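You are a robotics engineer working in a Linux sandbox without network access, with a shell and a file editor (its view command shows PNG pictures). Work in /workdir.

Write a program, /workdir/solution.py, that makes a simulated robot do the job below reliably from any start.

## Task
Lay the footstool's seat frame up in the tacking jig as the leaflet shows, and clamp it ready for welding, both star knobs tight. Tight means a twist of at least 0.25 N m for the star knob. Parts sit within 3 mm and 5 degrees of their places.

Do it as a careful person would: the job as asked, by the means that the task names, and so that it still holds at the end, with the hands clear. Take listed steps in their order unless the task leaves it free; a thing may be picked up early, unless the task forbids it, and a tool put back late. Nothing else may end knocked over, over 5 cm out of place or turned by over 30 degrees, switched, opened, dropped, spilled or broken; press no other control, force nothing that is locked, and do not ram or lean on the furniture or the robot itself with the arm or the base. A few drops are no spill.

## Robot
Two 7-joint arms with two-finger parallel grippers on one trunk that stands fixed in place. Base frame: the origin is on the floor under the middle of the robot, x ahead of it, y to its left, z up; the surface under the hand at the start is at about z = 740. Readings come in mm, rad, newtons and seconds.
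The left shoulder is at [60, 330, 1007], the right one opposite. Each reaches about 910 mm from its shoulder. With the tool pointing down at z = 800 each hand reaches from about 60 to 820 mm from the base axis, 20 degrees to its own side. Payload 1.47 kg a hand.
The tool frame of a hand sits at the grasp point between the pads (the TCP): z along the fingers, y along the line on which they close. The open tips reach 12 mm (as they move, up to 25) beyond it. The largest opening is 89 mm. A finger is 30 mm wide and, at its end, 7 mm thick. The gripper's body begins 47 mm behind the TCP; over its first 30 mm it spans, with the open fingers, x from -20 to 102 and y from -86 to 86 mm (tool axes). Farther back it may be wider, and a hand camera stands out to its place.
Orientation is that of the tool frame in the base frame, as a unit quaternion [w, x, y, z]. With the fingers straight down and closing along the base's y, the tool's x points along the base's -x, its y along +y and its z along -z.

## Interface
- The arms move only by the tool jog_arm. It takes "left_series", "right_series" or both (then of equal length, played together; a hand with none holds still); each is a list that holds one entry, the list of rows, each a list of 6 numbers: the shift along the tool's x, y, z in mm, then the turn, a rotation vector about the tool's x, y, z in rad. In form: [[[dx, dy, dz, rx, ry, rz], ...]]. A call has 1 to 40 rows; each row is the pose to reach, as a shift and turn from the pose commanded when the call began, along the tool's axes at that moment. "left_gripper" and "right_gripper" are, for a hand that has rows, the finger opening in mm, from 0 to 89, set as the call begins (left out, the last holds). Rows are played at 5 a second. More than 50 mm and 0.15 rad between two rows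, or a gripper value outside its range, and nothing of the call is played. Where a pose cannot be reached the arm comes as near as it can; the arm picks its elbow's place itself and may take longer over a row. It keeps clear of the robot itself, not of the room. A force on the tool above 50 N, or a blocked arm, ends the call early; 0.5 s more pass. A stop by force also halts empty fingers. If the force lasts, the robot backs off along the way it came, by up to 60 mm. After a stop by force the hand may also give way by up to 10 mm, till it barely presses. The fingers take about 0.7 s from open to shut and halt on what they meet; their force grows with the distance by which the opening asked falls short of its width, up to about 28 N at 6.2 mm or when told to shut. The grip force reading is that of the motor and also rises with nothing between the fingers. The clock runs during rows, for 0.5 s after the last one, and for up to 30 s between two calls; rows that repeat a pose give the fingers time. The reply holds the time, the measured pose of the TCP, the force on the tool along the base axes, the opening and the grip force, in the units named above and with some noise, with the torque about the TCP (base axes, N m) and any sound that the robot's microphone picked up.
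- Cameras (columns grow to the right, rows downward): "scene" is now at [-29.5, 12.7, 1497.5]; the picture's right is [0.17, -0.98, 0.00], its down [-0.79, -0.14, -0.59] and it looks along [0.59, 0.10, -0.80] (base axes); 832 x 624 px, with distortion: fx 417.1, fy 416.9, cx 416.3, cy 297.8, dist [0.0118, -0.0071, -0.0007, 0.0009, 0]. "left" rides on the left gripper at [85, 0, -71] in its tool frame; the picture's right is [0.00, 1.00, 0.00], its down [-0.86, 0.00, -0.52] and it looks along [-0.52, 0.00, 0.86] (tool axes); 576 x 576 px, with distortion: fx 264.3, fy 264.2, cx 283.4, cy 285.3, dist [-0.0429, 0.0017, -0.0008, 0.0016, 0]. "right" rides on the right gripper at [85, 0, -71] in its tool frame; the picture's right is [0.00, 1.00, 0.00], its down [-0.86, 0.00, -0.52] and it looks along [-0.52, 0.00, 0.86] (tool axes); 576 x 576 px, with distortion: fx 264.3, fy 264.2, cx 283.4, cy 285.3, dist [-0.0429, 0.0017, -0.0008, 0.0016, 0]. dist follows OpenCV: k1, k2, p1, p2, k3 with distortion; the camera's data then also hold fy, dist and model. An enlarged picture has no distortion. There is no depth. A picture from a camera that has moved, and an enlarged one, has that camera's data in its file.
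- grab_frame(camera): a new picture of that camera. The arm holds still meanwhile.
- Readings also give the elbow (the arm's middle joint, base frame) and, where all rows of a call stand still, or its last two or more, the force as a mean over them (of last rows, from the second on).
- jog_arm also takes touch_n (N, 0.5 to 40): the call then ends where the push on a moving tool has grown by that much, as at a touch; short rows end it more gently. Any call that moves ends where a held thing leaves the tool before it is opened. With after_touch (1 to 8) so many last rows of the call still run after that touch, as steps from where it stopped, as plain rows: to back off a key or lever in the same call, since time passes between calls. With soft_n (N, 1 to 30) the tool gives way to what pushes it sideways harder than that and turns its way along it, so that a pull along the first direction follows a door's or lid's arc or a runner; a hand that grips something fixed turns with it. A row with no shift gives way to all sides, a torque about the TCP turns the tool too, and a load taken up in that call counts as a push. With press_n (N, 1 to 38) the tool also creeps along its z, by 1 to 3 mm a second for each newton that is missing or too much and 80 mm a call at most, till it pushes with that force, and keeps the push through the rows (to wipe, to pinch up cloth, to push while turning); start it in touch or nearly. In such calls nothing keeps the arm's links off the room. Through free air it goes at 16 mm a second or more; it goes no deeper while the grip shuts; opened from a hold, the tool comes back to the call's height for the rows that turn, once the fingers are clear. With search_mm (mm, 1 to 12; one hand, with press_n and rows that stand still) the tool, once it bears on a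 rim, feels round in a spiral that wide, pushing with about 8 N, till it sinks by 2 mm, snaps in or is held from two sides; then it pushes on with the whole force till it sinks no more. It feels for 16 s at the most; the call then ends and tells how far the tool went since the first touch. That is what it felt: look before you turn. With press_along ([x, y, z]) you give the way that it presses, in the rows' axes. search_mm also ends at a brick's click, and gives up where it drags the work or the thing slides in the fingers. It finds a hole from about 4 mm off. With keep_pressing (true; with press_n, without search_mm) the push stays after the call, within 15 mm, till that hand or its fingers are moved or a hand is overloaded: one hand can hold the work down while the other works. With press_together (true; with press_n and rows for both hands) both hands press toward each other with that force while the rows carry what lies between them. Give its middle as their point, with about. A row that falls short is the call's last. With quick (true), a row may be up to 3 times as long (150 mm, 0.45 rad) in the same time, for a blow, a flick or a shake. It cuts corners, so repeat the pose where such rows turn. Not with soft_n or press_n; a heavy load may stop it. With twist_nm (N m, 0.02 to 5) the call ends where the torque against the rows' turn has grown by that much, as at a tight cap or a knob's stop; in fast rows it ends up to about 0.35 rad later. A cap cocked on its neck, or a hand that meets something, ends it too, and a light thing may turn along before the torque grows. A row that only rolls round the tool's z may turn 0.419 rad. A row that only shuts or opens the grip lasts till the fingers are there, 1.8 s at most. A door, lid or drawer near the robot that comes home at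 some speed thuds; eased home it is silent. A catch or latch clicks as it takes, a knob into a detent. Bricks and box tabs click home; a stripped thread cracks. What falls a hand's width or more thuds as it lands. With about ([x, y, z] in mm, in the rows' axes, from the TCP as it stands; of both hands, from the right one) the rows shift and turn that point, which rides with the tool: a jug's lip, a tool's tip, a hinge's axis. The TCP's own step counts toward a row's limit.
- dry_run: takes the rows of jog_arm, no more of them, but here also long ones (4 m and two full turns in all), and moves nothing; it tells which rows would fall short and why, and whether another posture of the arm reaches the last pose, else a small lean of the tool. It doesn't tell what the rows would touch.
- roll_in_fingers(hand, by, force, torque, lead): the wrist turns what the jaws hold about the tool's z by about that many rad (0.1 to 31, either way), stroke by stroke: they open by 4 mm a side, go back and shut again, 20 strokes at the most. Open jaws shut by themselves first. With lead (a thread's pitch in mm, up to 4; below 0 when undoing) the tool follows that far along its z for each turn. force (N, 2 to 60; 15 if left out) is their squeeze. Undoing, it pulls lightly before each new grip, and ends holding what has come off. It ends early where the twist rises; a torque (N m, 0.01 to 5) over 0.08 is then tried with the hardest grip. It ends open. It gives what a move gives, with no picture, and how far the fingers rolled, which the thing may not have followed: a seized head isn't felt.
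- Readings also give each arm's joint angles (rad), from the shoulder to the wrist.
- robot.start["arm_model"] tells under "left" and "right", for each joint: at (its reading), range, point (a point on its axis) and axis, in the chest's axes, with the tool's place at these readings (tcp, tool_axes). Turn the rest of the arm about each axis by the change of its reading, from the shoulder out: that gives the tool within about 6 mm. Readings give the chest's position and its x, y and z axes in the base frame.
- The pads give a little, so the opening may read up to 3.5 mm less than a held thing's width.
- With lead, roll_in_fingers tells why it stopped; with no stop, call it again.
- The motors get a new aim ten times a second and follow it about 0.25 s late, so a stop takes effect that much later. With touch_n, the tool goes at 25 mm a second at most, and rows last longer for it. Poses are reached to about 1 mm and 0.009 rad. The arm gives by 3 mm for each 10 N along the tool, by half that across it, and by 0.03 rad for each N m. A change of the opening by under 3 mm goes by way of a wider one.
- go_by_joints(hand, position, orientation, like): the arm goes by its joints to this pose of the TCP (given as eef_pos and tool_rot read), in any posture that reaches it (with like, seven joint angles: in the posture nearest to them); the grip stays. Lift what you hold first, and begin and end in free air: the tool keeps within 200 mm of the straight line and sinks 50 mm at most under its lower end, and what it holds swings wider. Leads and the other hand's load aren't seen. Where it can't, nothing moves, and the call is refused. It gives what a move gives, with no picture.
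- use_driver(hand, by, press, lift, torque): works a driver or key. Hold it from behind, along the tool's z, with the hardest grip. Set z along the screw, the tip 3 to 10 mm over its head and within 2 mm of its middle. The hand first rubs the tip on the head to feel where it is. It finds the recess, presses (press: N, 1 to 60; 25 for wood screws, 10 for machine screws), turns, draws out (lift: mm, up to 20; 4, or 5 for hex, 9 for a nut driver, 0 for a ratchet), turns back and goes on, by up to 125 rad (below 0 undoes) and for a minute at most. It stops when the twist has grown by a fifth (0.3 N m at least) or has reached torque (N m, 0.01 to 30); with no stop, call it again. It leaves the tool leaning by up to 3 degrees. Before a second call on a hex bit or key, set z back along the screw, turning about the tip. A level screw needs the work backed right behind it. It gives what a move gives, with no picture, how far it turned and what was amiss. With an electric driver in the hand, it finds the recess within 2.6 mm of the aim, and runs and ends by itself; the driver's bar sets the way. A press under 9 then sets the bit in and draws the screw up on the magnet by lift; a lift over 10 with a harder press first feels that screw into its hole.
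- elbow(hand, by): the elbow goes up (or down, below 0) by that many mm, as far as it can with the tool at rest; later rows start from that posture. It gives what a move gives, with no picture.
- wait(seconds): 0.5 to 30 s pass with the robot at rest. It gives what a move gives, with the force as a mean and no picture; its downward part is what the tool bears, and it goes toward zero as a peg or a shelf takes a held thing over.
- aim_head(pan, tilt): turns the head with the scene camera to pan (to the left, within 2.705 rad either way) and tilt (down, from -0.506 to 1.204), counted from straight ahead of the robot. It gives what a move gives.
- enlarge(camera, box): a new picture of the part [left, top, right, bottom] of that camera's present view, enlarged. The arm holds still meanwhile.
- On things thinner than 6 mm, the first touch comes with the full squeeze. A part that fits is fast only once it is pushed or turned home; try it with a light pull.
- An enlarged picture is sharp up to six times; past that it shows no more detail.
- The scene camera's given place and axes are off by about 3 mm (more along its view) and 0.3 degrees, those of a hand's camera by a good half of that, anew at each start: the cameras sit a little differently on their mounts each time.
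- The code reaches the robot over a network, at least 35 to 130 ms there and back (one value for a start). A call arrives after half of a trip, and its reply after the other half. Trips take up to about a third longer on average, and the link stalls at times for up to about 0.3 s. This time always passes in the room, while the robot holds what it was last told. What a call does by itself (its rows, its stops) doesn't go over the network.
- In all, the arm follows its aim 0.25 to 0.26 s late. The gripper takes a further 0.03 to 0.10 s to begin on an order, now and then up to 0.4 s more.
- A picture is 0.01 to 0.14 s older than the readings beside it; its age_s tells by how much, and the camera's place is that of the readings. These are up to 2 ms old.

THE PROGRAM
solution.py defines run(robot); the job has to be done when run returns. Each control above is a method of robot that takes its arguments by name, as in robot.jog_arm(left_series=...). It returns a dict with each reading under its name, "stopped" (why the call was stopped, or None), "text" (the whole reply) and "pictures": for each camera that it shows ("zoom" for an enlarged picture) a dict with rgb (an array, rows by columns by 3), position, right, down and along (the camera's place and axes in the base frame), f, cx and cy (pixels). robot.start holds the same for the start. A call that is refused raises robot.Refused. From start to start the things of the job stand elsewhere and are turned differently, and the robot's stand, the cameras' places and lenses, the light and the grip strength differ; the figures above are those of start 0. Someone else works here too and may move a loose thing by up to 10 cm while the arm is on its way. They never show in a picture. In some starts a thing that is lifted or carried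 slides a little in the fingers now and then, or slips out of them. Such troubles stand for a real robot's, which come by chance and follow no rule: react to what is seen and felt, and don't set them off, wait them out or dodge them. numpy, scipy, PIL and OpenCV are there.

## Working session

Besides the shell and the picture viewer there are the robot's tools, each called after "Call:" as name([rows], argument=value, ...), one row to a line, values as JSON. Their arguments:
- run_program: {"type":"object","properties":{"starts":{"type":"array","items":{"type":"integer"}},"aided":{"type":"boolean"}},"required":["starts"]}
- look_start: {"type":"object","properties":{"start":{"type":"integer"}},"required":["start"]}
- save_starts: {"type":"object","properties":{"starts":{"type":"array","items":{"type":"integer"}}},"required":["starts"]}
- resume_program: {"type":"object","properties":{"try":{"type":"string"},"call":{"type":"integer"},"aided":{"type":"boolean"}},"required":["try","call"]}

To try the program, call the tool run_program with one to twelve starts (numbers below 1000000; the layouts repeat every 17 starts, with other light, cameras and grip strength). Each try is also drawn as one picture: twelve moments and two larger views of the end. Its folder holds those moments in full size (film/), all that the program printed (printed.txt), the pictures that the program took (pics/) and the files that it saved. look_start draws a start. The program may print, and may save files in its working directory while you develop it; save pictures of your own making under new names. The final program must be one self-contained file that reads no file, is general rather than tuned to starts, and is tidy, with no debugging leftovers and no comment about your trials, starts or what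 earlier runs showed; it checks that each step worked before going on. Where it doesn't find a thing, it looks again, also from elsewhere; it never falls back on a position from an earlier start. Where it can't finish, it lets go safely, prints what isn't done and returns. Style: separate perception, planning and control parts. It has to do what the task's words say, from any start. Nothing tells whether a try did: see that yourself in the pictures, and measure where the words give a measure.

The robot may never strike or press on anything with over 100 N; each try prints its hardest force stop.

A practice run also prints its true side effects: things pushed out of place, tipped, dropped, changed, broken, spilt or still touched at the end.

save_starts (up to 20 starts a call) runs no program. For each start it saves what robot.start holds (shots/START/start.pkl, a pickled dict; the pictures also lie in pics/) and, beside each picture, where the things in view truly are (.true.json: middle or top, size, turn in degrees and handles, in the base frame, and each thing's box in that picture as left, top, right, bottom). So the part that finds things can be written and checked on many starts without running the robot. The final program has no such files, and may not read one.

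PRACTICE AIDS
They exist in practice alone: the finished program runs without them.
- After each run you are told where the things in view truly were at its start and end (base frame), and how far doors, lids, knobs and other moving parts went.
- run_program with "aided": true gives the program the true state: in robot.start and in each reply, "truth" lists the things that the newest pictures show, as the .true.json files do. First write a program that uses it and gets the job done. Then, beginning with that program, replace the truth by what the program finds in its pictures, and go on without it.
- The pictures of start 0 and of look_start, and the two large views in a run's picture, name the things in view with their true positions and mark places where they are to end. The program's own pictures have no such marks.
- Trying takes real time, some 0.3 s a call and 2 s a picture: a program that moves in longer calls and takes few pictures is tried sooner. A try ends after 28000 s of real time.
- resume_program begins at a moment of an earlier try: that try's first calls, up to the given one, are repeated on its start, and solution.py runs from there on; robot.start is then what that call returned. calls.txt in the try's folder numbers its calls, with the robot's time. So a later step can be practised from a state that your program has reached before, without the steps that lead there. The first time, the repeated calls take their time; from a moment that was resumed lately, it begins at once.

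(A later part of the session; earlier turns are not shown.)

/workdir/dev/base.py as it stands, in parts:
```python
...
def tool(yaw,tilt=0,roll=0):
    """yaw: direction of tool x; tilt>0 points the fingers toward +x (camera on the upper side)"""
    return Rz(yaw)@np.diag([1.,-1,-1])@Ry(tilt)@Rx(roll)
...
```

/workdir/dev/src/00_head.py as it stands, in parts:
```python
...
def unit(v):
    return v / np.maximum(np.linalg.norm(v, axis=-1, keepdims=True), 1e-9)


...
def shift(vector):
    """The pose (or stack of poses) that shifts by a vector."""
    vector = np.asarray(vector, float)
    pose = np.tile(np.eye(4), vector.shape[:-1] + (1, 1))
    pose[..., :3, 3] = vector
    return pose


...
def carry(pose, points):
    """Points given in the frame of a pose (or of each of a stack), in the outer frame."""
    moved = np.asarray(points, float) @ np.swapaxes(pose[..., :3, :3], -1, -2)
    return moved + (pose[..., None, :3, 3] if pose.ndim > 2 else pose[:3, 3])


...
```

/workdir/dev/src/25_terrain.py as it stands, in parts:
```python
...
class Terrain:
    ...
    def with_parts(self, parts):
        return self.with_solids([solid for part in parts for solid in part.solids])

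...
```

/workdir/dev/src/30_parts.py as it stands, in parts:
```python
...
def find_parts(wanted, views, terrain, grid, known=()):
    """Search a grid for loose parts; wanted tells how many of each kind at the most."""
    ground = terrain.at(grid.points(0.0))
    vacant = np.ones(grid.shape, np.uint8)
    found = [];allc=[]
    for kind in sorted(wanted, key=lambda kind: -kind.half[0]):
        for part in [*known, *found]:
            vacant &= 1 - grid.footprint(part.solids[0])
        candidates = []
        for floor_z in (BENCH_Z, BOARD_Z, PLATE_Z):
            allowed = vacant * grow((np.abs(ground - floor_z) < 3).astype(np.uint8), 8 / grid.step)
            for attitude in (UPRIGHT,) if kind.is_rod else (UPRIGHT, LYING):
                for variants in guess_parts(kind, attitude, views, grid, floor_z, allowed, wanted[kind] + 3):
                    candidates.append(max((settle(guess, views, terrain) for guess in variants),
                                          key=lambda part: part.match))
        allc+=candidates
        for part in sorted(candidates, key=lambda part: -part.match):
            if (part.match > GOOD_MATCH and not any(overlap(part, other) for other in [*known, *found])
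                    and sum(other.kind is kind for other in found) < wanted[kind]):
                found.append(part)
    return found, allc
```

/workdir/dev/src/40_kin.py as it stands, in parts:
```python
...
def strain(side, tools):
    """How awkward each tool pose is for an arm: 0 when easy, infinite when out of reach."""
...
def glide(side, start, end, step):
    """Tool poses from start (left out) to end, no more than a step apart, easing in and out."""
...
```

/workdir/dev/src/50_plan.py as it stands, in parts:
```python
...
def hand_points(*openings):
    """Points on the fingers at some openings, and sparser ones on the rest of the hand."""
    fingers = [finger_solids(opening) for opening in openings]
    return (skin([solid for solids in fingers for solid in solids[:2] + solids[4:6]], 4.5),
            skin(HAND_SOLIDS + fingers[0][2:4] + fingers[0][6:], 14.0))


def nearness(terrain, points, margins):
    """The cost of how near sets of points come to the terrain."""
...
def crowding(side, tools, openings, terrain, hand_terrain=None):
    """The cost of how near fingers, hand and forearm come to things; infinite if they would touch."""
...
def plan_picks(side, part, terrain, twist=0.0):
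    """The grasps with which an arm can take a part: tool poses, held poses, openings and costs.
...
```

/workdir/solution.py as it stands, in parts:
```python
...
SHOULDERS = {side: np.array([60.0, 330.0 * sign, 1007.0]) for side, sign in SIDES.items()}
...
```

```bash
cd /workdir/dev; cat src/50_plan.py src/60_control.py
```

```text
# =============================================================================
# Planning: grasps, places and routes
# =============================================================================

HOVER = 60.0            # the hand comes down and goes up again this far, straight
RELEASE_GAP = 2.2       # how far each finger opens from a part that has been placed
MAX_LEAN = np.radians(72)
FINGER_MARGINS = ((1, 1.0, np.inf), (3, 1.0, 0.5), (7, 1.0, 0.3))    # (aside, below, cost if nearer)
HAND_MARGINS = ((10, 3.0, np.inf), (22, 10.0, 0.6))


@dataclass
class Move:
    """One arm takes a part and sets it down again."""
    side: str
    part: Part
    pick: np.ndarray        # the tool's pose at the grasp
    opening: float          # of the jaws on the way there
    held: np.ndarray        # the part's pose in the tool's frame
    target: np.ndarray      # the part's pose as it is let go
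    cost: float
    place: int = None       # the place in the jig, if that is where it goes


@functools.cache
def hand_points(*openings):
    """Points on the fingers at some openings, and sparser ones on the rest of the hand."""
    fingers = [finger_solids(opening) for opening in openings]
    return (skin([solid for solids in fingers for solid in solids[:2] + solids[4:6]], 4.5),
            skin(HAND_SOLIDS + fingers[0][2:4] + fingers[0][6:], 14.0))


def nearness(terrain, points, margins):
    """The cost of how near sets of points come to the terrain."""
    cost = np.zeros(len(points))
    for aside, below, penalty in margins:
        live = np.isfinite(cost)
        cost[live] += np.where((points[live, :, 2] - terrain.at(points[live], aside)).min(1) < below,
                               penalty, 0)
    return cost


def crowding(side, tools, openings, terrain, hand_terrain=None):
    """The cost of how near fingers, hand and forearm come to things; infinite if they would touch."""
    fingers, hand = hand_points(*openings)
    _, wrists, forearms = solve_arm(side, tools)
    arm = wrists[:, None] - forearms[:, None] * np.array([0, 70, 140, 210])[:, None]
    cost = nearness(terrain, arm, ((60, 65.0, np.inf), (60, 90.0, 0.6)))
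    for points, ground, margins in ((hand, hand_terrain or terrain, HAND_MARGINS),
                                    (fingers, terrain, FINGER_MARGINS)):
        live = np.isfinite(cost)
        cost[live] += nearness(ground, carry(tools[live], points), margins)
    return cost


def effort(side, tools):
    """The cost of holding the tool at some poses, and above them."""
    flat = tools.reshape(-1, 4, 4)
    lean = angle_between(flat[:, :3, 2], -Z)
    cost = np.where(lean < MAX_LEAN, 1.2 * lean ** 2, np.inf)
    for lift in (0, HOVER):
        live = np.isfinite(cost)
        cost[live] += strain(side, shift(lift * Z) @ flat[live])
    return cost.reshape(tools.shape[:-2])


def cheapest(costs, surcharge):
    """The index and size of the least cost plus surcharge; surcharges are slow, so they are put off."""
    order = np.argsort(costs)[:np.isfinite(costs).sum()]
    best = (None, np.inf)
    for start in range(0, len(order), 60):
        batch = order[start:start + 60]
        if costs[batch[0]] >= best[1]:
            break
        totals = costs[batch] + surcharge(batch)
        if totals.min() < best[1]:
            best = (batch[totals.argmin()], totals.min())
    return best


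@functools.cache
def grasps(kind, lying):
    """Ways to hold a part that rests level: tool poses, the middles of their contact, and costs.

    The frame lies in the part's middle, with z up and with x along a part that lies.
    """
    solid = carry(LYING if lying else UPRIGHT, kind.pieces[0][0])
    low, high = solid.min(0), solid.max(0)
    tip = tip_reach(kind.width)
    pad = np.array([(x, 0, tip - z) for x in np.arange(-15.5, 16) for z in np.arange(0.5, 38)])
    standing = not (kind.is_rod or lying)
    found = []
    for tilt in np.radians(np.arange(-70, 71, 10 if kind.is_rod or standing else 5)):
        tool = DOWNWARD @ turn(tilt * Y)
        points = carry(tool, pad)
        if standing:
            anchor = carry(tool, (0, 0, tip - 10))
            shifts = [(high[2] - depth) * Z - anchor for depth in (2, 6, 10, 15, 20)]
        elif kind.is_rod:
            shifts = [(low[2] + rise - points[:, 2].min()) * Z for rise in (2.2, 5, 8.5, 12.2)]
        else:
            shifts = [(-depth - points[:, 2].min()) * Z for depth in (4.8, 7.5, 10, 14) if depth < -low[2] - 2]
        for move in shifts:
            x, _, z = (points + move).T
            band = np.abs(x) < 1 if standing else z < high[2] if kind.is_rod else np.abs(z) < 1
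            band &= (z < high[2] - 1) & (z > low[2])
            if not band.any():
                continue
            reach = [0] if standing else [0, 0.2, 0.4, 0.6, 0.75] if kind.is_rod else [0, 0.3, 0.6]
            for offset in np.unique(np.outer(reach, (-1, 1))) * (high[0] - low[0]) / 2:
                along = 0 if standing else (low[0] + high[0]) / 2 + offset - x[band].mean()
                size = np.sum(band & (x + along > low[0]) & (x + along < high[0]))
                cost = ((170 if kind.is_rod else 22) / max(size, 1)) ** 2 + (offset / 45) ** 2
                if size >= (70 if kind.is_rod else 18):
                    found.append((shift(move + along * X) @ tool, offset * X, cost))
    tools, middles, costs = map(np.array, zip(*found))
    if standing:
        return tools, middles, costs
    return np.vstack([tools, tools @ turn(np.pi * Z)]), np.vstack([middles] * 2), np.tile(costs, 2)


def plan_picks(side, part, terrain, twist=0.0):
    """The grasps with which an arm can take a part: tool poses, held poses, openings and costs.

    With a twist the jaws come down askew over a rod and turn it as they shut, which reaches farther.
    """
    kind = part.kind
    frame = part.pose @ inverse(LYING) if part.is_lying else part.pose
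    tools, middles, costs = grasps(kind, part.is_lying)
    count = 1 if kind.is_rod or part.is_lying else 10 if kind is KNOB else 24
    turns = shift(middles) @ turn(twist * Z) @ shift(-middles)
    tools = frame @ spin(Z, np.arange(count) * 2 * np.pi / count) @ (turns @ tools)[:, None]
    poses = frame @ turns @ inverse(frame) @ part.pose
    costs = costs[:, None] + effort(side, tools) + 4 * abs(twist)
    if twist:
        underside = skin([kind.corners], 8.0)
        for share in (0.3, 0.6, 1.0):
            swept = frame @ shift(middles) @ turn(share * twist * Z) @ shift(-middles)
            costs += nearness(terrain, carry(swept, underside), ((7, -3.0, np.inf),))[:, None]
    span = (kind.width + 2 * PAD_HALF_WIDTH * abs(np.sin(twist))) / np.cos(twist)
    choices, live = (round(span + 10), round(span + 5)), np.isfinite(costs)
    totals, with_part = np.full((2, *costs.shape), np.inf), terrain.with_parts([part])
    for total, opening, extra in zip(totals, choices, (0.0, 0.6)):
        total[live] = costs[live] + extra + crowding(side, tools[live], (opening, kind.width), terrain,
                                                     with_part if kind.is_rod else None)
    yaw = totals.min(0).argmin(1)
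    rows = np.flatnonzero(np.isfinite(totals.min((0, 2))))
    tools, totals = tools[rows, yaw[rows]], totals[:, rows, yaw[rows]]
    return tools, inverse(tools) @ poses[rows], np.array(choices)[totals.argmin(0)], totals.min(0)


def seatings(kind, goal):
    """The poses in which a part may be let go so that it ends at a goal, and their costs."""
    count = 2 if kind.is_rod else 24
    poses = goal @ spin(Z, np.arange(count) * 2 * np.pi / count)
    if kind.reversible and not kind.is_rod:
        poses = np.vstack([poses, poses @ turn(np.pi * Y)])
    if kind is not LONG_TUBE:
        return poses, np.zeros(len(poses))
    # A long tube may be set down on one edge, from which it drops flat: that reaches farther.
    rolls = np.radians([0, -3, 3, -6, 6, -9, 9, -12, 12])
    edges = shift(np.c_[0 * rolls, -np.sign(rolls) * 9, np.full(len(rolls), -10)])
    rolled = poses[:, None] @ edges @ spin(X, rolls) @ inverse(edges)
    return rolled.reshape(-1, 4, 4), np.tile((rolls / 0.09) ** 2, count)


def plan_move(side, part, picks, goal, terrain, place=None):
    """The best of some picks that also lets the arm set the part down at a goal; or None."""
    tools, held, openings, pick_costs = picks
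    targets, target_costs = seatings(part.kind, goal)
    releases = targets @ inverse(held)[:, None]
    costs = pick_costs[:, None] + target_costs + effort(side, releases)
    if part.kind is KNOB and place is not None:
        costs[angle_between(releases[..., :3, 2], -Z) > 0.03] = np.inf
    width = part.kind.width
    index, cost = cheapest(costs.ravel(), lambda batch: crowding(
        side, releases.reshape(-1, 4, 4)[batch], (width + 2 * RELEASE_GAP, width), terrain))
    if index is None:
        return None
    row, column = divmod(index, len(targets))
    return Move(side, part, tools[row], float(openings[row]), held[row], targets[column], cost, place)


class Planner:
    """Chooses the next move toward having all parts of one kind in their places."""

    def __init__(self, jig, ground, parts):
        self.jig, self.ground, self.parts = jig, ground, parts
        self.around = functools.cache(self.around)
        self.picks = functools.cache(self.picks)

    def around(self, part):
        """The terrain without a part."""
        return self.ground.with_parts([other for other in self.parts if other is not part])

    def picks(self, side, part, twisting):
        twists = np.radians([-45, -30, -15, 15, 30, 45]) if twisting else [0.0]
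        found = [plan_picks(side, part, self.around(part), twist) for twist in twists]
        return tuple(map(np.concatenate, zip(*found)))

    def move(self, part, goal, place=None, twisting=False):
        """The best move of a part to a goal by either arm; or None."""
        moves = [plan_move(side, part, picks, goal, self.around(part), place) for side in SIDES
                 if len((picks := self.picks(side, part, twisting))[0])]
        return min(filter(None, moves), key=lambda move: move.cost, default=None)

    def stopovers(self, part, free):
        """Poses in which a part can wait for a new grasp: a pin in a hole, the rest on clear ground."""
        kind, terrain = part.kind, self.around(part)
        if kind is PIN:
            return [(self.jig @ kind.places[place], place) for place in free]
        underside = skin([kind.corners], 8.0)
        spots = carry(self.jig, Grid((-170, -380), (100, 380), 20.0).points(0.0)).reshape(-1, 3)
        spots[:, 2] = terrain.at(spots) + kind.half[2]
        yaws = np.arange(0, np.pi, np.pi / 4) if kind.is_rod else np.zeros(1)
        poses = (shift(spots)[:, None] @ spin(Z, yaws)).reshape(-1, 4, 4)
        points, floors = carry(poses, underside), poses[:, 2, 3] - kind.half[2]
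        clear = (np.abs(floors - BOARD_Z) < 3) & (terrain.at(points, 10).max(1) < floors + 1) \
            & (terrain.at(points).min(1) > floors - 1)
        poses = poses[clear]
        tightness = (terrain.at(points[clear], 22) > floors[clear, None] + 1).mean(1)
        chosen = []
        for index in np.argsort(tightness + np.linalg.norm(poses[:, :3, 3] - self.jig[:3, 3], axis=1) / 2000):
            if all(np.abs((poses[index] - other)[:3] * (70, 0, 0, 1)).max() > 45 for other in chosen):
                chosen.append(poses[index])
        return [(pose, None) for pose in chosen[:14]]

    def detour(self, part, place, free):
        """The first of two moves that take a part to a place by way of a stopover; or None."""
        best = None
        for twisting in (False, True)[:1 + part.kind.is_rod]:
            for pose, stop in self.stopovers(part, [other for other in free if other != place]):
                first = self.move(part, pose, stop, twisting)
                if first is None or best and first.cost >= best.cost:
                    continue
                waiting = Part(part.kind, pose)
                others = [other for other in self.parts if other is not part]
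                second = Planner(self.jig, self.ground, others + [waiting]).move(
                    waiting, self.jig @ part.kind.places[place], place)
                if second and (best is None or first.cost + second.cost < best.cost):
                    best = replace(first, cost=first.cost + second.cost)
            if best and best.cost < DETOUR_COST:
                break
        return best

    def next_move(self, kind):
        loose = [part for part in self.parts if part.kind is kind and part.place is None]
        taken = [part.place for part in self.parts if part.kind is kind]
        free = [place for place in range(len(kind.places)) if place not in taken]
        moves = [[self.move(part, self.jig @ kind.places[place], place) for place in free] for part in loose]
        costs = np.array([[min(move.cost, DETOUR_COST) if move else DETOUR_COST + 1 for move in row]
                          for row in moves])
        pairs = sorted(zip(*linear_sum_assignment(costs ** 2)), key=lambda pair: costs[pair])
        hard = [pair for pair in pairs if costs[pair] >= DETOUR_COST]
        # Pins stop over in holes, so the hard ones go while holes are free; else they go last.
        for row, column in hard + pairs[:len(pairs) - len(hard)] if kind is PIN else pairs:
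            move = moves[row][column]
            if costs[row, column] >= DETOUR_COST:
                options = filter(None, (move, self.detour(loose[row], free[column], free)))
                move = min(options, key=lambda option: option.cost, default=None)
            if move:
                return move
        return min(filter(None, sum(moves, [])), key=lambda move: move.cost, default=None)


DETOUR_COST = 7.0

# =============================================================================
# Control
# =============================================================================

class Trouble(Exception):
    """A step did not go as planned."""


class Arm:
    """One arm: keeps track of its commanded pose and plays paths given in the base frame."""

    def __init__(self, rig, side):
        self.rig, self.side = rig, side
        self.aim = self.pose

    def reading(self, name):
        return self.rig.readings[f"{self.side}_{name}"]

    @property
    def pose(self):
        w, x, y, z = self.reading("tool_rot")
        return shift(self.reading("eef_pos")) @ turn(Rotation.from_quat((x, y, z, w)).as_rotvec())

    @property
    def opening(self):
        return self.reading("gripper_width")

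    @property
    def force(self):
        return np.array(self.reading("contact_force"))

    def rows(self, path):
        steps = inverse(self.aim) @ np.asarray(path)
        return np.c_[steps[:, :3, 3], rotation_vector(steps)]

    def play(self, path, grip=None, **options):
        """Go through tool poses; returns why the arm stopped early, or None."""
        path = list(path)
        while path:
            rows = self.rows(path[:40])
            too_far = np.flatnonzero(np.linalg.norm(rows[:, 3:], axis=1) > 2.8)
            count = too_far[0] if len(too_far) else len(rows)
            order = {f"{self.side}_series": [rows[:count].tolist()], **options}
            if grip is not None:
                order[f"{self.side}_gripper"] = float(grip)
            reply = self.rig.call("jog_arm", **order)
            if reply["stopped"] or any("out of reach" in key for key in reply):
                self.aim = self.pose
                return reply["stopped"] or "out of reach"
            self.aim, path = path[count - 1], path[count:]
        return None

    def route(self, *stations, step=45.0):
        """A path from the present aim through stations, with a short rest at each."""
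        path, here = [], self.aim
        for station in stations:
            path += [*glide(self.side, here, station, step), station]
            here = station
        return path

    def travel(self, *stations, grip=None, step=45.0):
        """Move through free air."""
        stopped = self.play(self.route(*stations, step=step), grip)
        if stopped:
            raise Trouble(f"the {self.side} arm was stopped: {stopped}")

    def take_posture(self, tool):
        """Go to a pose by the joints, into the posture with the elbow up."""
        x, y, z, w = Rotation.from_matrix(tool[:3, :3]).as_quat().tolist()
        self.rig.call("go_by_joints", hand=self.side, position=tool[:3, 3].tolist(),
                      orientation=[w, x, y, z], like=solve_arm(self.side, tool[None])[0][0].tolist())
        self.aim = tool if np.linalg.norm((self.pose - tool)[:3, 3]) < 2 else self.pose

    def solids(self):
        """Convex solids round the whole arm as it stands."""
        model = self.rig.robot.start["arm_model"][self.side]
        pose, joints = shift(self.rig.readings["chest position"]), []
        for point, axis, angle, zero in zip(model["point"], model["axis"],
                                            self.reading("joint angles"), model["at"]):
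            joints.append(carry(pose, point))
            pose = pose @ shift(point) @ turn(unit(np.array(axis)) * (angle - zero)) \
                @ shift(-np.array(point))
        ball = lathe((45, -66), (80, -25), (80, 25), (45, 66), count=10)
        links = [np.vstack([ball + a, ball + b]) for a, b in zip(joints, joints[1:6])]
        links.append(1.6 * ball + joints[1])
        return links + [carry(self.pose, solid) for solid in HAND_SOLIDS + finger_solids(self.opening)]


class Rig:
    """The robot: its latest readings, its two arms and its three cameras."""

    def __init__(self, robot):
        self.robot = robot
        self.readings = dict(robot.start)
        self.arms = {side: Arm(self, side) for side in SIDES}
        self.cameras = {name: Camera() for name in ("scene", *SIDES)}
        self.lenses = {name: View(picture, self.cameras[name])
                       for name, picture in robot.start["pictures"].items()}

    def call(self, control, **order):
        try:
            reply = getattr(self.robot, control)(**order)
        except self.robot.Refused as refusal:
            raise Trouble(f"{control} was refused: {refusal}") from None
        self.readings.update(reply)
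        return reply

    def look(self, name, points=None):
        """An enlarged view of some points from one camera; without points, a wide one."""
        lens = self.lenses[name]
        if name in self.arms:
            lens.given = self.arms[name].pose @ HAND_CAMERA
        lens.refresh()
        low, high = np.zeros(2), lens.size.astype(float)
        if points is not None:
            pixels = np.clip(lens.project(points), 0, lens.size)
            low, high = pixels.min(0), pixels.max(0)
        elif name in self.arms:
            low, high = lens.size * (0.08, 0), lens.size * (0.92, 0.84)
        size = lens.size * np.clip(((high - low) / lens.size).max(), 1 / 6, 1)
        corner = np.clip((low + high - size) / 2, 0, lens.size - size)
        box = np.r_[corner, corner + size].round().astype(int).tolist()
        picture = self.call("enlarge", camera=name, box=box)["pictures"]["zoom"]
        blockers = []
        for side, arm in self.arms.items():
            solids = arm.solids()
            if side == name:
                solids = [carry(arm.pose, solid)
                          for solid in HAND_SOLIDS[:1] + finger_solids(arm.opening)]
            blockers += solids
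        return View(picture, self.cameras[name], self.arms[name].pose if name in self.arms else None,
                    blockers)
```

```bash
cd /workdir/dev; cat collect.py load.py t18.py t17.py all10.sh build.sh dbg.py; cat truth.py
```

```text
import pickle, time
def run(robot):
    t0=time.time()
    rig = Rig(robot)
    for side, arm in rig.arms.items():
        arm.take_posture(parking_pose(side))
    first = rig.look("scene")
    jig = find_jig(first)
    print(np.round(jig[:3,3]),np.round(heading(jig[:3,0]),3))
    plate = carry(jig, box_corners(-PLATE*(1.05,.95,0), PLATE*(1.05,.95,0)))
    close={'scene':[rig.look('scene',plate)]}; wide=[]
    for s in (-1,1):
        wide.append(rig.look('scene',carry(jig,box_corners((-270,-40*s,-26),(300,570*s,0)))))
    for side, arm in rig.arms.items():
        s=SIDES[side]; close[side]=[]
        def go(target,yaw,tilt,d):
            tool=overview_pose(side,carry(jig,target),yaw,tilt,d)
            if tool is None: print('no pose',side,target,yaw); return False
            arm.travel(tool); return True
        for target,yaw,tilt in (((-60,400*s,-20),0,0.35),((60,380*s,-20),1.3*s,0.1),((60,330*s,-20),-1.5*s,0.15)):
            if go(target,yaw,tilt,400): wide.append(rig.look(side))
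        for k,(yaw,tilt) in enumerate(((-2.4*s,0.0),(-1.3*s,0.55),(-0.3*s,0.1),(0,0.6),(1.3*s,0.05))):
            if go((0,0,0),yaw,tilt,320):
                close[side].append(rig.look(side,plate))
                if k in (0,2): wide.append(rig.look(side))
        arm.travel(parking_pose(side))
    for n,vs in close.items():
        balance_colours(rig.cameras[n],vs,jig)
        if n!='scene': fit_base_error(rig.cameras[n],vs+[v for v in wide if v.camera is rig.cameras[n]])
    allv=sum(close.values(),[])
    for v in allv: v.refresh()
    j2,err=calibrate(allv,jig)
    print('jig',np.round(j2[:3,3],2),np.round(heading(j2[:3,0]),4),round(err,2),'real s',round(time.time()-t0))
    pk=lambda v:dict(name=[n for n,c in rig.cameras.items() if c is v.camera][0],rgb=v.rgb,f=v.focal,cx=v.centre[0],cy=v.centre[1],position=v.given[:3,3],right=v.given[:3,0],down=v.given[:3,1],along=v.given[:3,2],tool=v.tool,blockers=v.blockers)
    pickle.dump(dict(first=pk(first),close=[pk(v) for v in allv],wide=[pk(v) for v in wide],jig=j2,cams={n:vars(c) for n,c in rig.cameras.items()}),open('survey.pkl','wb'))
import sys,glob,pickle,types,numpy as np
sys.path.insert(0,'/workdir/dev')
def module():
    m=types.ModuleType('sol'); sys.modules['sol']=m
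    for f in sorted(glob.glob('/workdir/dev/src/*.py')):
        exec(compile(open(f).read(),f,'exec'),m.__dict__)
    return m
S=module()
def survey(s):
    d=pickle.load(open(f'/workdir/data/survey{s}.pkl','rb'))
    cams={}
    for n,c in d['cams'].items():
        cams[n]=S.Camera(); cams[n].__dict__.update(c)
    def mk(p):
        v=S.View(p,cams[p['name']],p['tool'],list(p['blockers'])+[1.6*S.lathe((45,-66),(80,-25),(80,25),(45,66),count=10)+sh for sh in S.SHOULDERS.values()]); v.name=p['name']; return v
    return d['jig'],[mk(p) for p in d['wide']],[mk(p) for p in d['close']],mk(d['first'])
from dbg import *
import time
K={k.name:k for k in S.LEAFLET_ORDER}
def world(s):
    jig,h,bench=pickle.load(open(f'/workdir/data/terr{s}.pkl','rb'))
    parts=[S.Part(K[n],p,m) for n,p,m in pickle.load(open(f'/workdir/data/parts{s}.pkl','rb'))]
    return jig,parts,S.Terrain(S.work_area(jig,1.0),h.astype(np.float32))
lean=lambda t:int(round(np.degrees(S.angle_between(t[:3,2],-S.Z))))
if __name__=='__main__':
  for s in map(int,sys.argv[1:]):
    jig,parts,ground=world(s); t0=time.time(); out=[]
    for kind in S.LEAFLET_ORDER:
        for it in range(8):
            loose=[p for p in parts if p.kind is kind and p.place is None]
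            if not loose: break
            m=S.Planner(jig,ground,parts).next_move(kind)
            if m is None:
                out.append(f'**FAIL {kind.name} {[p.middle.round().tolist() for p in loose]}**')
                free=[i for i in range(len(kind.places)) if i not in [p.place for p in parts if p.kind is kind]]
                for p,i in zip(loose,free): p.pose=jig@kind.places[i]; p.place=i
                break
            rel=m.target@S.inverse(m.held)
            tw=np.degrees(S.rotation_vector(m.pick@m.held@S.inverse(m.part.pose))[2])
            if m.cost>4 or m.place is None: out.append(f"{kind.name.split()[0 if 'tube' in kind.name else 1]}{'L' if m.part.is_lying else ''}>{m.place} {m.side[0]} c{m.cost:.1f} {lean(m.pick)}/{lean(rel)}"+(f' tw{tw:.0f}' if abs(tw)>1 else ''))
            m.part.pose=m.target if m.place is None else jig@kind.places[m.place]; m.part.place=m.place
    print(s,f'{time.time()-t0:.0f}s',' | '.join(out),flush=True)
from dbg import *
import time
K={k.name:k for k in S.LEAFLET_ORDER}
def world(s):
    jig,wide,close,first=survey(s)
    parts=[S.Part(K[n],p,m) for n,p,m in pickle.load(open(f'/workdir/data/parts{s}.pkl','rb'))]
    bench=S.find_bench(wide,jig)
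    h=S.find_clutter(wide,jig,bench,parts)
    ter=S.Terrain(S.work_area(jig,1.0),h).with_solids([bench]+[S.carry(jig,x) for x in S.JIG_SOLIDS])
    pickle.dump((jig,ter.heights.astype(np.float16),bench),open(f'/workdir/data/terr{s}.pkl','wb'))
    return jig,parts,ter
if __name__=='__main__':
  ims=[]
  for s in range(17):
    jig,parts,ter=world(s)
    h=ter.with_parts(parts).heights[60::2,::2][::-1,::-1]
    im=cv2.applyColorMap(np.clip((h-730)*2,0,255).astype(np.uint8),cv2.COLORMAP_TURBO)[...,::-1].copy(); cv2.putText(im,str(s),(5,25),0,.9,(255,255,255),2)
    ims.append(im)
  save(ims,3)
export OMP_NUM_THREADS=1 OPENBLAS_NUM_THREADS=1; (python3 $1 0 1 2 3 4 5 6 7 8 > a.txt 2>&1 &  python3 $1 9 10 11 12 13 14 15 16 > b.txt 2>&1; wait); cat a.txt b.txt
#!/bin/bash
cd /workdir; cat dev/src/*.py "$@" > solution.py; python3 -m py_compile solution.py
from load import *
import cv2
def draw(part,views,terrain=None,reach=1.5,size=420,pad=14):
    ims=[]
    for v in views:
        px=v.project(S.carry(part.pose,part.kind.corners)); sc=v.pixels_per_mm(part.middle)
        lo,hi=px.min(0)-pad*sc,px.max(0)+pad*sc; w=(hi-lo).max(); o=(lo+hi)/2-w/2; k=size/w
        if (hi<0).any() or (lo>v.size).any() or not .3<sc<25: continue
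        im=cv2.warpAffine(np.clip(v.colour*1.3,0,255).astype(np.uint8),np.array([[k,0,-k*o[0]],[0,k,-k*o[1]]]),(size,size),flags=cv2.INTER_CUBIC)
        e=S.find_edges(v,part,reach,terrain)
        if e is not None:
            for p,q,s in zip((v.project(e.points)-o)*k,(v.project(e.points+e.planes*e.gaps[:,None])-o)*k,e.strength):
                cv2.circle(im,tuple(np.round(q).astype(int)),1,(int(255*(1-s)),int(255*s),0),-1)
                cv2.circle(im,tuple(np.round(p).astype(int)),0,(255,255,255),-1)
        ims.append(im)
    return ims
def save(ims,cols=4,name='/workdir/dev/m.png'):
    ims=list(ims)
    while len(ims)%cols: ims.append(ims[0]*0)
    cv2.imwrite(name,np.vstack([np.hstack(ims[i:i+cols]) for i in range(0,len(ims),cols)])[...,::-1])
def terrain_of(jig,wide):
    g=S.work_area(jig,1.0)
    return S.Terrain(g,np.zeros(g.shape,np.float32)).with_solids([S.find_bench(wide,jig)]+[S.carry(jig,x) for x in S.JIG_SOLIDS])
import json,sys
def load(s):
    out=[]
    for c in ('scene','right','left'):
        for t in json.load(open(f'/workdir/shots/{s}/pics/000_{c}.true.json'))['things']:
            if not any(o['name']==t['name'] and o['centre']==t['centre'] for o in out): out.append(t)
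    return sorted(out,key=lambda t:t['name'])
if __name__=='__main__':
    for s in sys.argv[1:]:
        print('start',s, ' | '.join(f"{t['name'].split()[0][:4]}{t['name'].split()[-1][:3]} {int(t['centre'][0])},{int(t['centre'][1])},{int(t['centre'][2])} y{int(t['yaw'])}"+(f" t{t['tilt']}" if t['tilt'] else '') for t in load(s)))
```

View /workdir/start0/pics/000_scene.png

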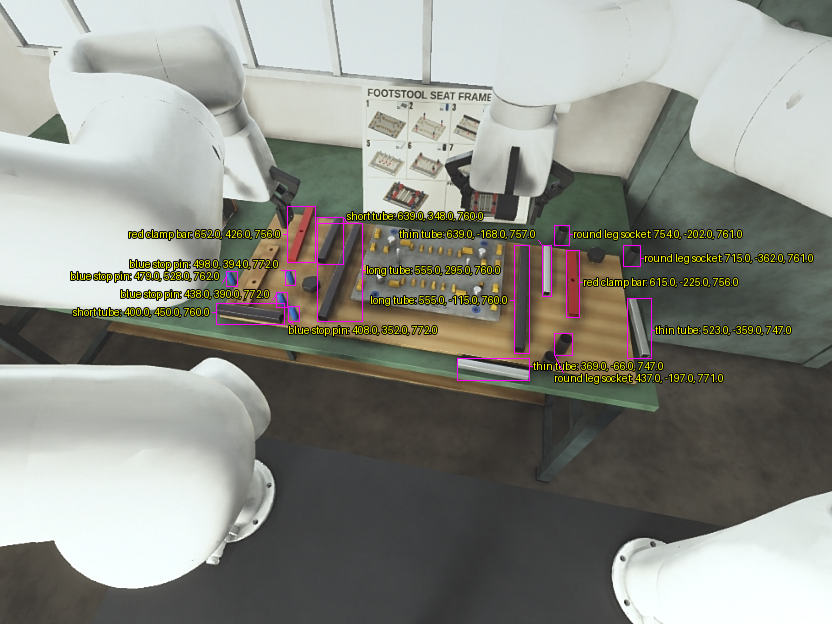

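View /workdir/dev/leaf.png

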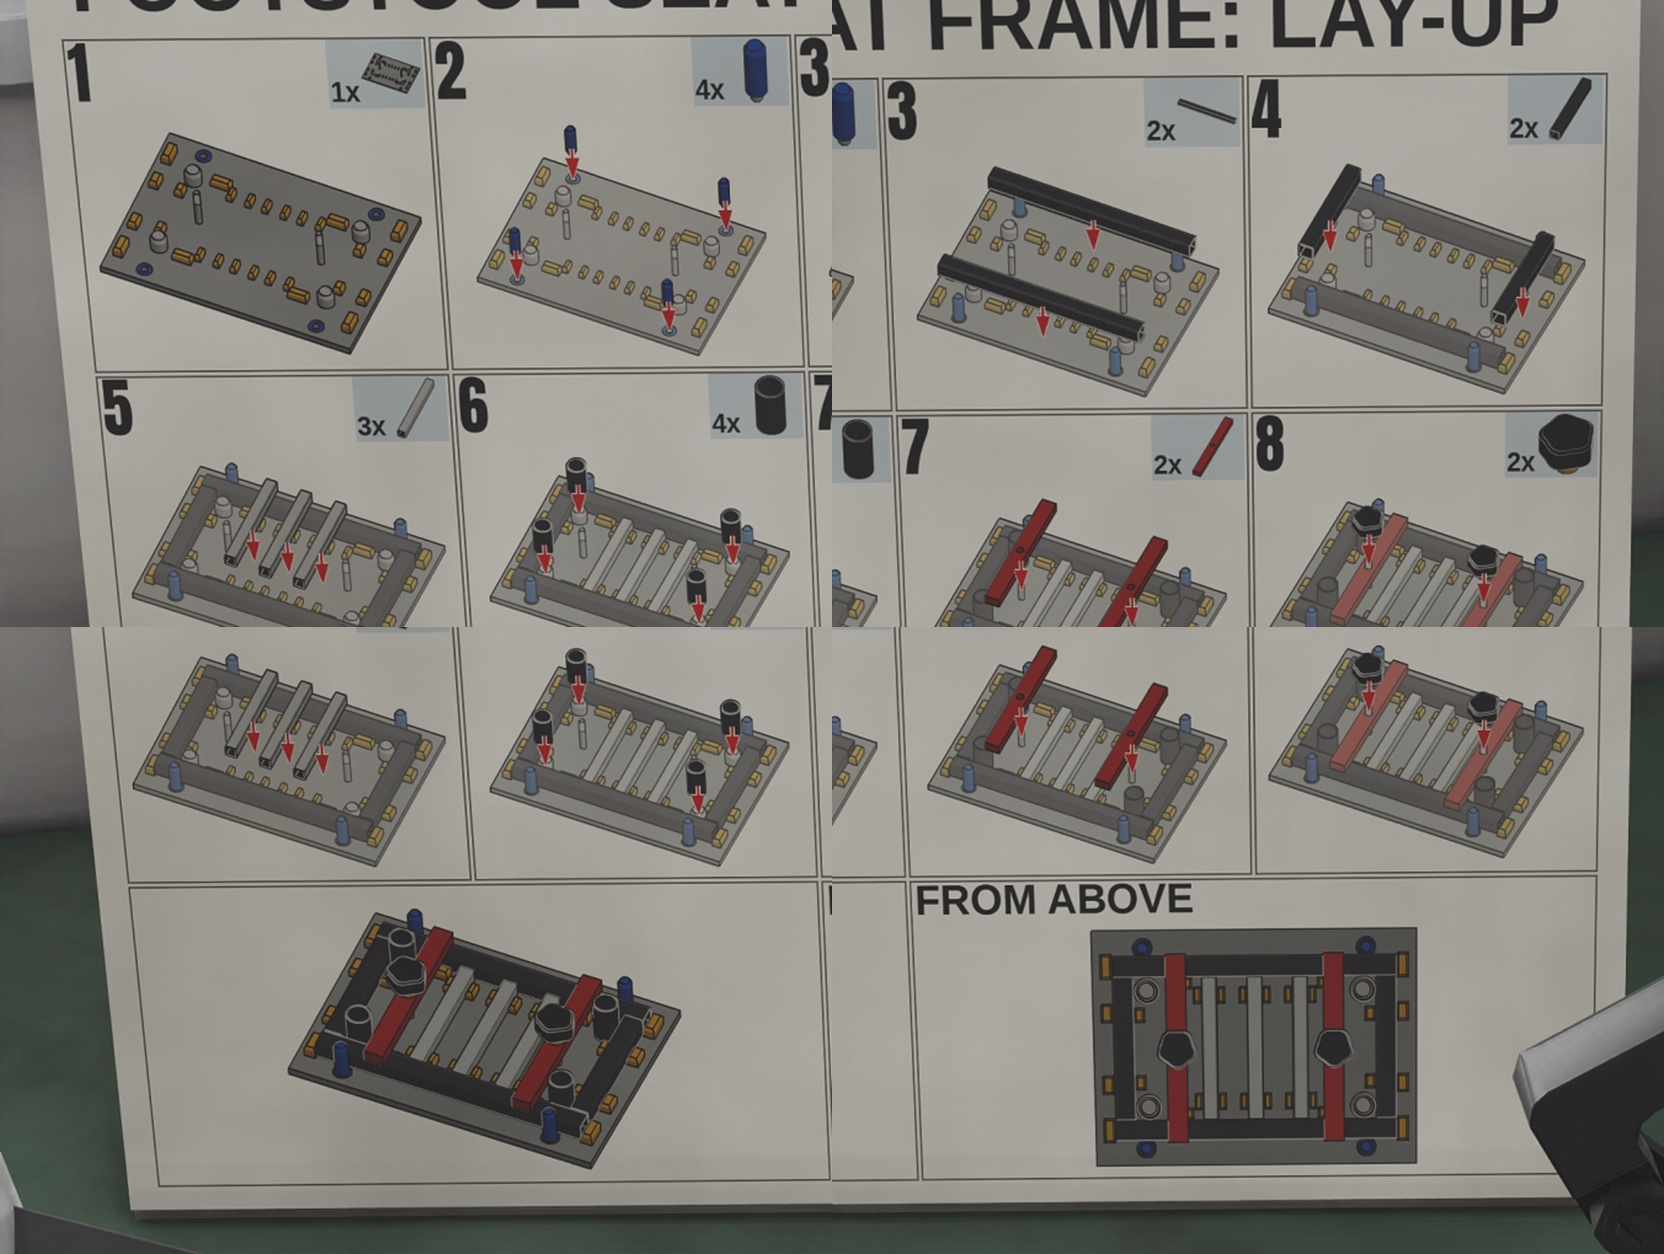

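```bash
cd /workdir/dev; python3 truth.py 0 3 4 8; ls ../runs | tail -5; free -m; df -h /workdir | tail -1
```

```text
start 0 bluepin 438,390,772 y119 | bluepin 408,352,772 y75 | bluepin 498,394,772 y-63 | bluepin 479,528,762 y-130 | longtub 555,295,760 y0 | longtub 555,-115,760 y0 | redbar 652,426,756 y-175 | redbar 615,-225,756 y0 | rounsoc 754,-202,761 y53 | rounsoc 437,-197,771 y99 | rounsoc 715,-362,761 y40 | shortub 400,450,760 y-89 | shortub 639,348,760 y0 | thintub 523,-359,747 y-176 | thintub 639,-168,757 y0 | thintub 369,-66,747 y89 t90
start 3 bluepin 371,266,762 y149 | bluepin 411,270,772 y126 | bluepin 393,74,772 y-163 | bluepin 360,111,747 y88 t90 | longtub 566,149,760 y0 | longtub 555,-265,760 y0 | redbar 659,295,756 y-163 | redbar 615,-375,756 y0 | rounsoc 421,-423,771 y-121 | rounsoc 371,-194,761 y93 | rounsoc 473,-455,771 y176 | shortub 471,198,760 y0 | shortub 732,205,759 y7 t7 | thintub 471,-318,757 y0 | thintub 639,-318,757 y0 | thintub 408,-99,757 y-49
start 4 bluepin 232,139,762 y-42 | bluepin 269,409,772 y-166 | bluepin 214,216,762 y-145 | bluepin 208,423,762 y-100 | longtub 405,195,760 y0 | longtub 552,-370,760 y3 | redbar 443,434,746 y-2 | redbar 465,-325,756 y0 | rounsoc 432,-435,771 y113 | rounsoc 241,-91,771 y-159 | rounsoc 324,-394,771 y43 | shortub 321,248,760 y0 | shortub 532,343,760 y-34 | thintub 223,-387,747 y96 | thintub 489,-268,757 y0 | thintub 277,-80,757 y-90
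start 8 bluepin 642,542,747 y172 t90 | bluepin 671,556,762 y2 | bluepin 780,283,762 y16 | bluepin 589,420,772 y132 | longtub 605,295,760 y0 | longtub 605,-115,760 y0 | redbar 742,460,756 y-150 | redbar 868,-251,746 y90 | rounsoc 628,-337,771 y58 | rounsoc 464,-364,761 y6 | rounsoc 699,-218,771 y-88 | shortub 521,348,760 y0 | shortub 476,140,760 y72 | thintub 521,-168,757 y0 | thintub 689,-168,757 y0 | thintub 412,153,747 y-91
008_start9
009_start13
009_start14
009_start15
009_start16
               total        used        free      shared  buff/cache   available
Mem:            3984         326        3718          13         128        3658
Swap:              0           0           0
/dev/vda        252G  2.1G   80G   3% /
```

```bash
cd /workdir/dev; python3 - <<'EOF'
import re
p='src/50_plan.py'; s=open(p).read()
s=s.replace('''MAX_LEAN = np.radians(72)
''','''MAX_LEAN = np.radians(72)
DETOUR_COST = 7.0       # above this cost of a move, a stopover with a new grasp is considered
CRUISE_LEVELS = PLATE_Z + np.array([45.0, 70.0, 110.0, 170.0])     # of the lowest thing carried
''').replace('''

DETOUR_COST = 7.0
''','')
s=s.replace('''HAND_MARGINS = ((10, 3.0, np.inf), (22, 10.0, 0.6))
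''','''HAND_MARGINS = ((10, 3.0, np.inf), (22, 10.0, 0.6))
CRUISE_MARGINS = ((3, 8.0, np.inf), (10, 20.0, 1.0), (22, 20.0, 0.3))
''')
s=s.replace('''def plan_picks(side, part, terrain, twist=0.0):''','''def plan_picks(side, part, terrain, with_part, twist=0.0):''')
s=s.replace('''    totals, with_part = np.full((2, *costs.shape), np.inf), terrain.with_parts([part])
''','''    totals = np.full((2, *costs.shape), np.inf)
''')
s=s.replace('''        live = np.isfinite(cost)
        cost[live] += nearness(ground, carry(tools[live], points), margins)
''','''        live = np.flatnonzero(np.isfinite(cost))
        for batch in np.array_split(live, len(live) // 100 + 1):
            cost[batch] += nearness(ground, carry(tools[batch], points), margins)
''')
s=s.replace('''        self.around = functools.cache(self.around)
        self.picks = functools.cache(self.picks)

    def around(self, part):
        """The terrain without a part."""
        return self.ground.with_parts([other for other in self.parts if other is not part])

    def picks(self, side, part, twisting):
        twists = np.radians([-45, -30, -15, 15, 30, 45]) if twisting else [0.0]
        found = [plan_picks(side, part, self.around(part), twist) for twist in twists]
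        return tuple(map(np.concatenate, zip(*found)))
''','''        self._terrains, self._picks = {}, {}

    def around(self, part=None):
        """The terrain with all parts but one."""
        if part not in self._terrains:
            self._terrains[part] = self.ground.with_parts(
                [other for other in self.parts if other is not part])
        return self._terrains[part]

    def picks(self, side, part, twisting):
        if (side, part, twisting) not in self._picks:
            twists = np.radians([-45, -30, -15, 15, 30, 45]) if twisting else [0.0]
            found = [plan_picks(side, part, self.around(part), self.around(), twist) for twist in twists]
            self._picks[side, part, twisting] = tuple(map(np.concatenate, zip(*found)))
        return self._picks[side, part, twisting]
''')
s=s.replace('''class Planner:
''','''def plan_route(side, start, end, opening, cargo, terrain):
    """Stations for a way from one tool pose to another: up, across and down; or None.

    cargo holds points on what is carried, in the tool's frame.
    """
    body = np.vstack([hand_points(opening)[0][::5], hand_points(opening)[1][::3], cargo])

    def ways_out(tool, level):
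        lift = max(0.0, level - carry(tool, body)[:, 2].min()) * Z
        inward = unit((SHOULDERS[side] - tool[:3, 3]) * (1, 1, 0))
        ways = [[shift(lift) @ tool]]
        for pull in (80, 160, -80):
            aside = shift(lift + pull * inward) @ tool
            ways += [[ways[0][0], aside], [aside]]
        return [(way, cost) for way in ways if np.isfinite(cost := leg_cost(tool, *way, lift=True))]

    def leg_cost(*stations, lift=False):
        path = np.vstack([glide(side, a, b, 20.0) for a, b in zip(stations, stations[1:])])
        cost = 0.05 + 0.02 * strain(side, path)
        across = np.linalg.norm((path - stations[0])[:, :2, 3], axis=1) > 1 if lift else cost > 0
        if np.isfinite(cost).all() and across.any():
            cost[across] += 0.3 * crowding(side, path[across], (opening,), terrain) \\
                + 0.3 * nearness(terrain, carry(path[across], body), CRUISE_MARGINS)
        return cost.sum() + 0.2 * len(stations)

    best = (np.inf, None)
    for level in CRUISE_LEVELS:
        pairs = itertools.product(ways_out(start, level), ways_out(end, level))
        for (out, out_cost), (back, back_cost) in sorted(pairs, key=lambda pair: pair[0][1] + pair[1][1]):
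            least = out_cost + back_cost + 0.0025 * np.linalg.norm((out[-1] - back[-1])[:3, 3]) + 0.4
            if least < best[0] and (cost := out_cost + back_cost + leg_cost(out[-1], back[-1])) < best[0]:
                best = (cost, out + back[::-1] + [end])
    return best[1]


class Planner:
''')
open(p,'w').write(s)
p='src/30_parts.py'; s=open(p).read()
s=s.replace("    found = [];allc=[]\n","    found = []\n").replace("        allc+=candidates\n","").replace("    return found, allc","    return found")
open(p,'w').write(s)
EOF
grep -n "allc\|find_parts" t10.py; (ulimit -v 1800000; bash all10.sh t18.py)
```

```text
9:    found,cands=S.find_parts({k:len(k.places) for k in S.LEAFLET_ORDER},wide,ter,S.work_area(jig,2.5))
0 11s 
1 10s bar>0 l c4.6 10/10
2 12s socketL>3 l c4.1 55/35
3 10s **FAIL star knob [[754.0, -512.0, 758.0]]**
4 9s thin>0 l c5.0 21/20 | **FAIL clamp bar [[443.0, 434.0, 746.0]]**
5 13s 
6 11s **FAIL stop pin [[476.0, 446.0, 747.0]]**
7 9s 
8 10s **FAIL stop pin [[641.0, 543.0, 747.0]]** | bar>None r c9.5 40/40 tw-45 | **FAIL star knob [[599.0, 546.0, 758.0]]**
9 17s thin>None r c3.8 0/0 | knob>None r c1.2 20/20 | knob>None l c1.9 0/0
10 12s long>1 r c5.4 40/40 | knob>None r c2.1 30/30 | **FAIL star knob [[568.0, 452.0, 758.0]]**
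11 12s **FAIL star knob [[563.0, 445.0, 758.0]]**
12 11s long>1 r c4.3 40/40
13 11s long>1 r c4.3 40/40 | **FAIL thin tube [[718.0, -500.0, 748.0]]** | bar>None r c12.2 60/60 tw-45
14 9s **FAIL stop pin [[749.0, 175.0, 747.0]]**
15 11s 
16 9s **FAIL stop pin [[415.0, 550.0, 747.0]]**
```

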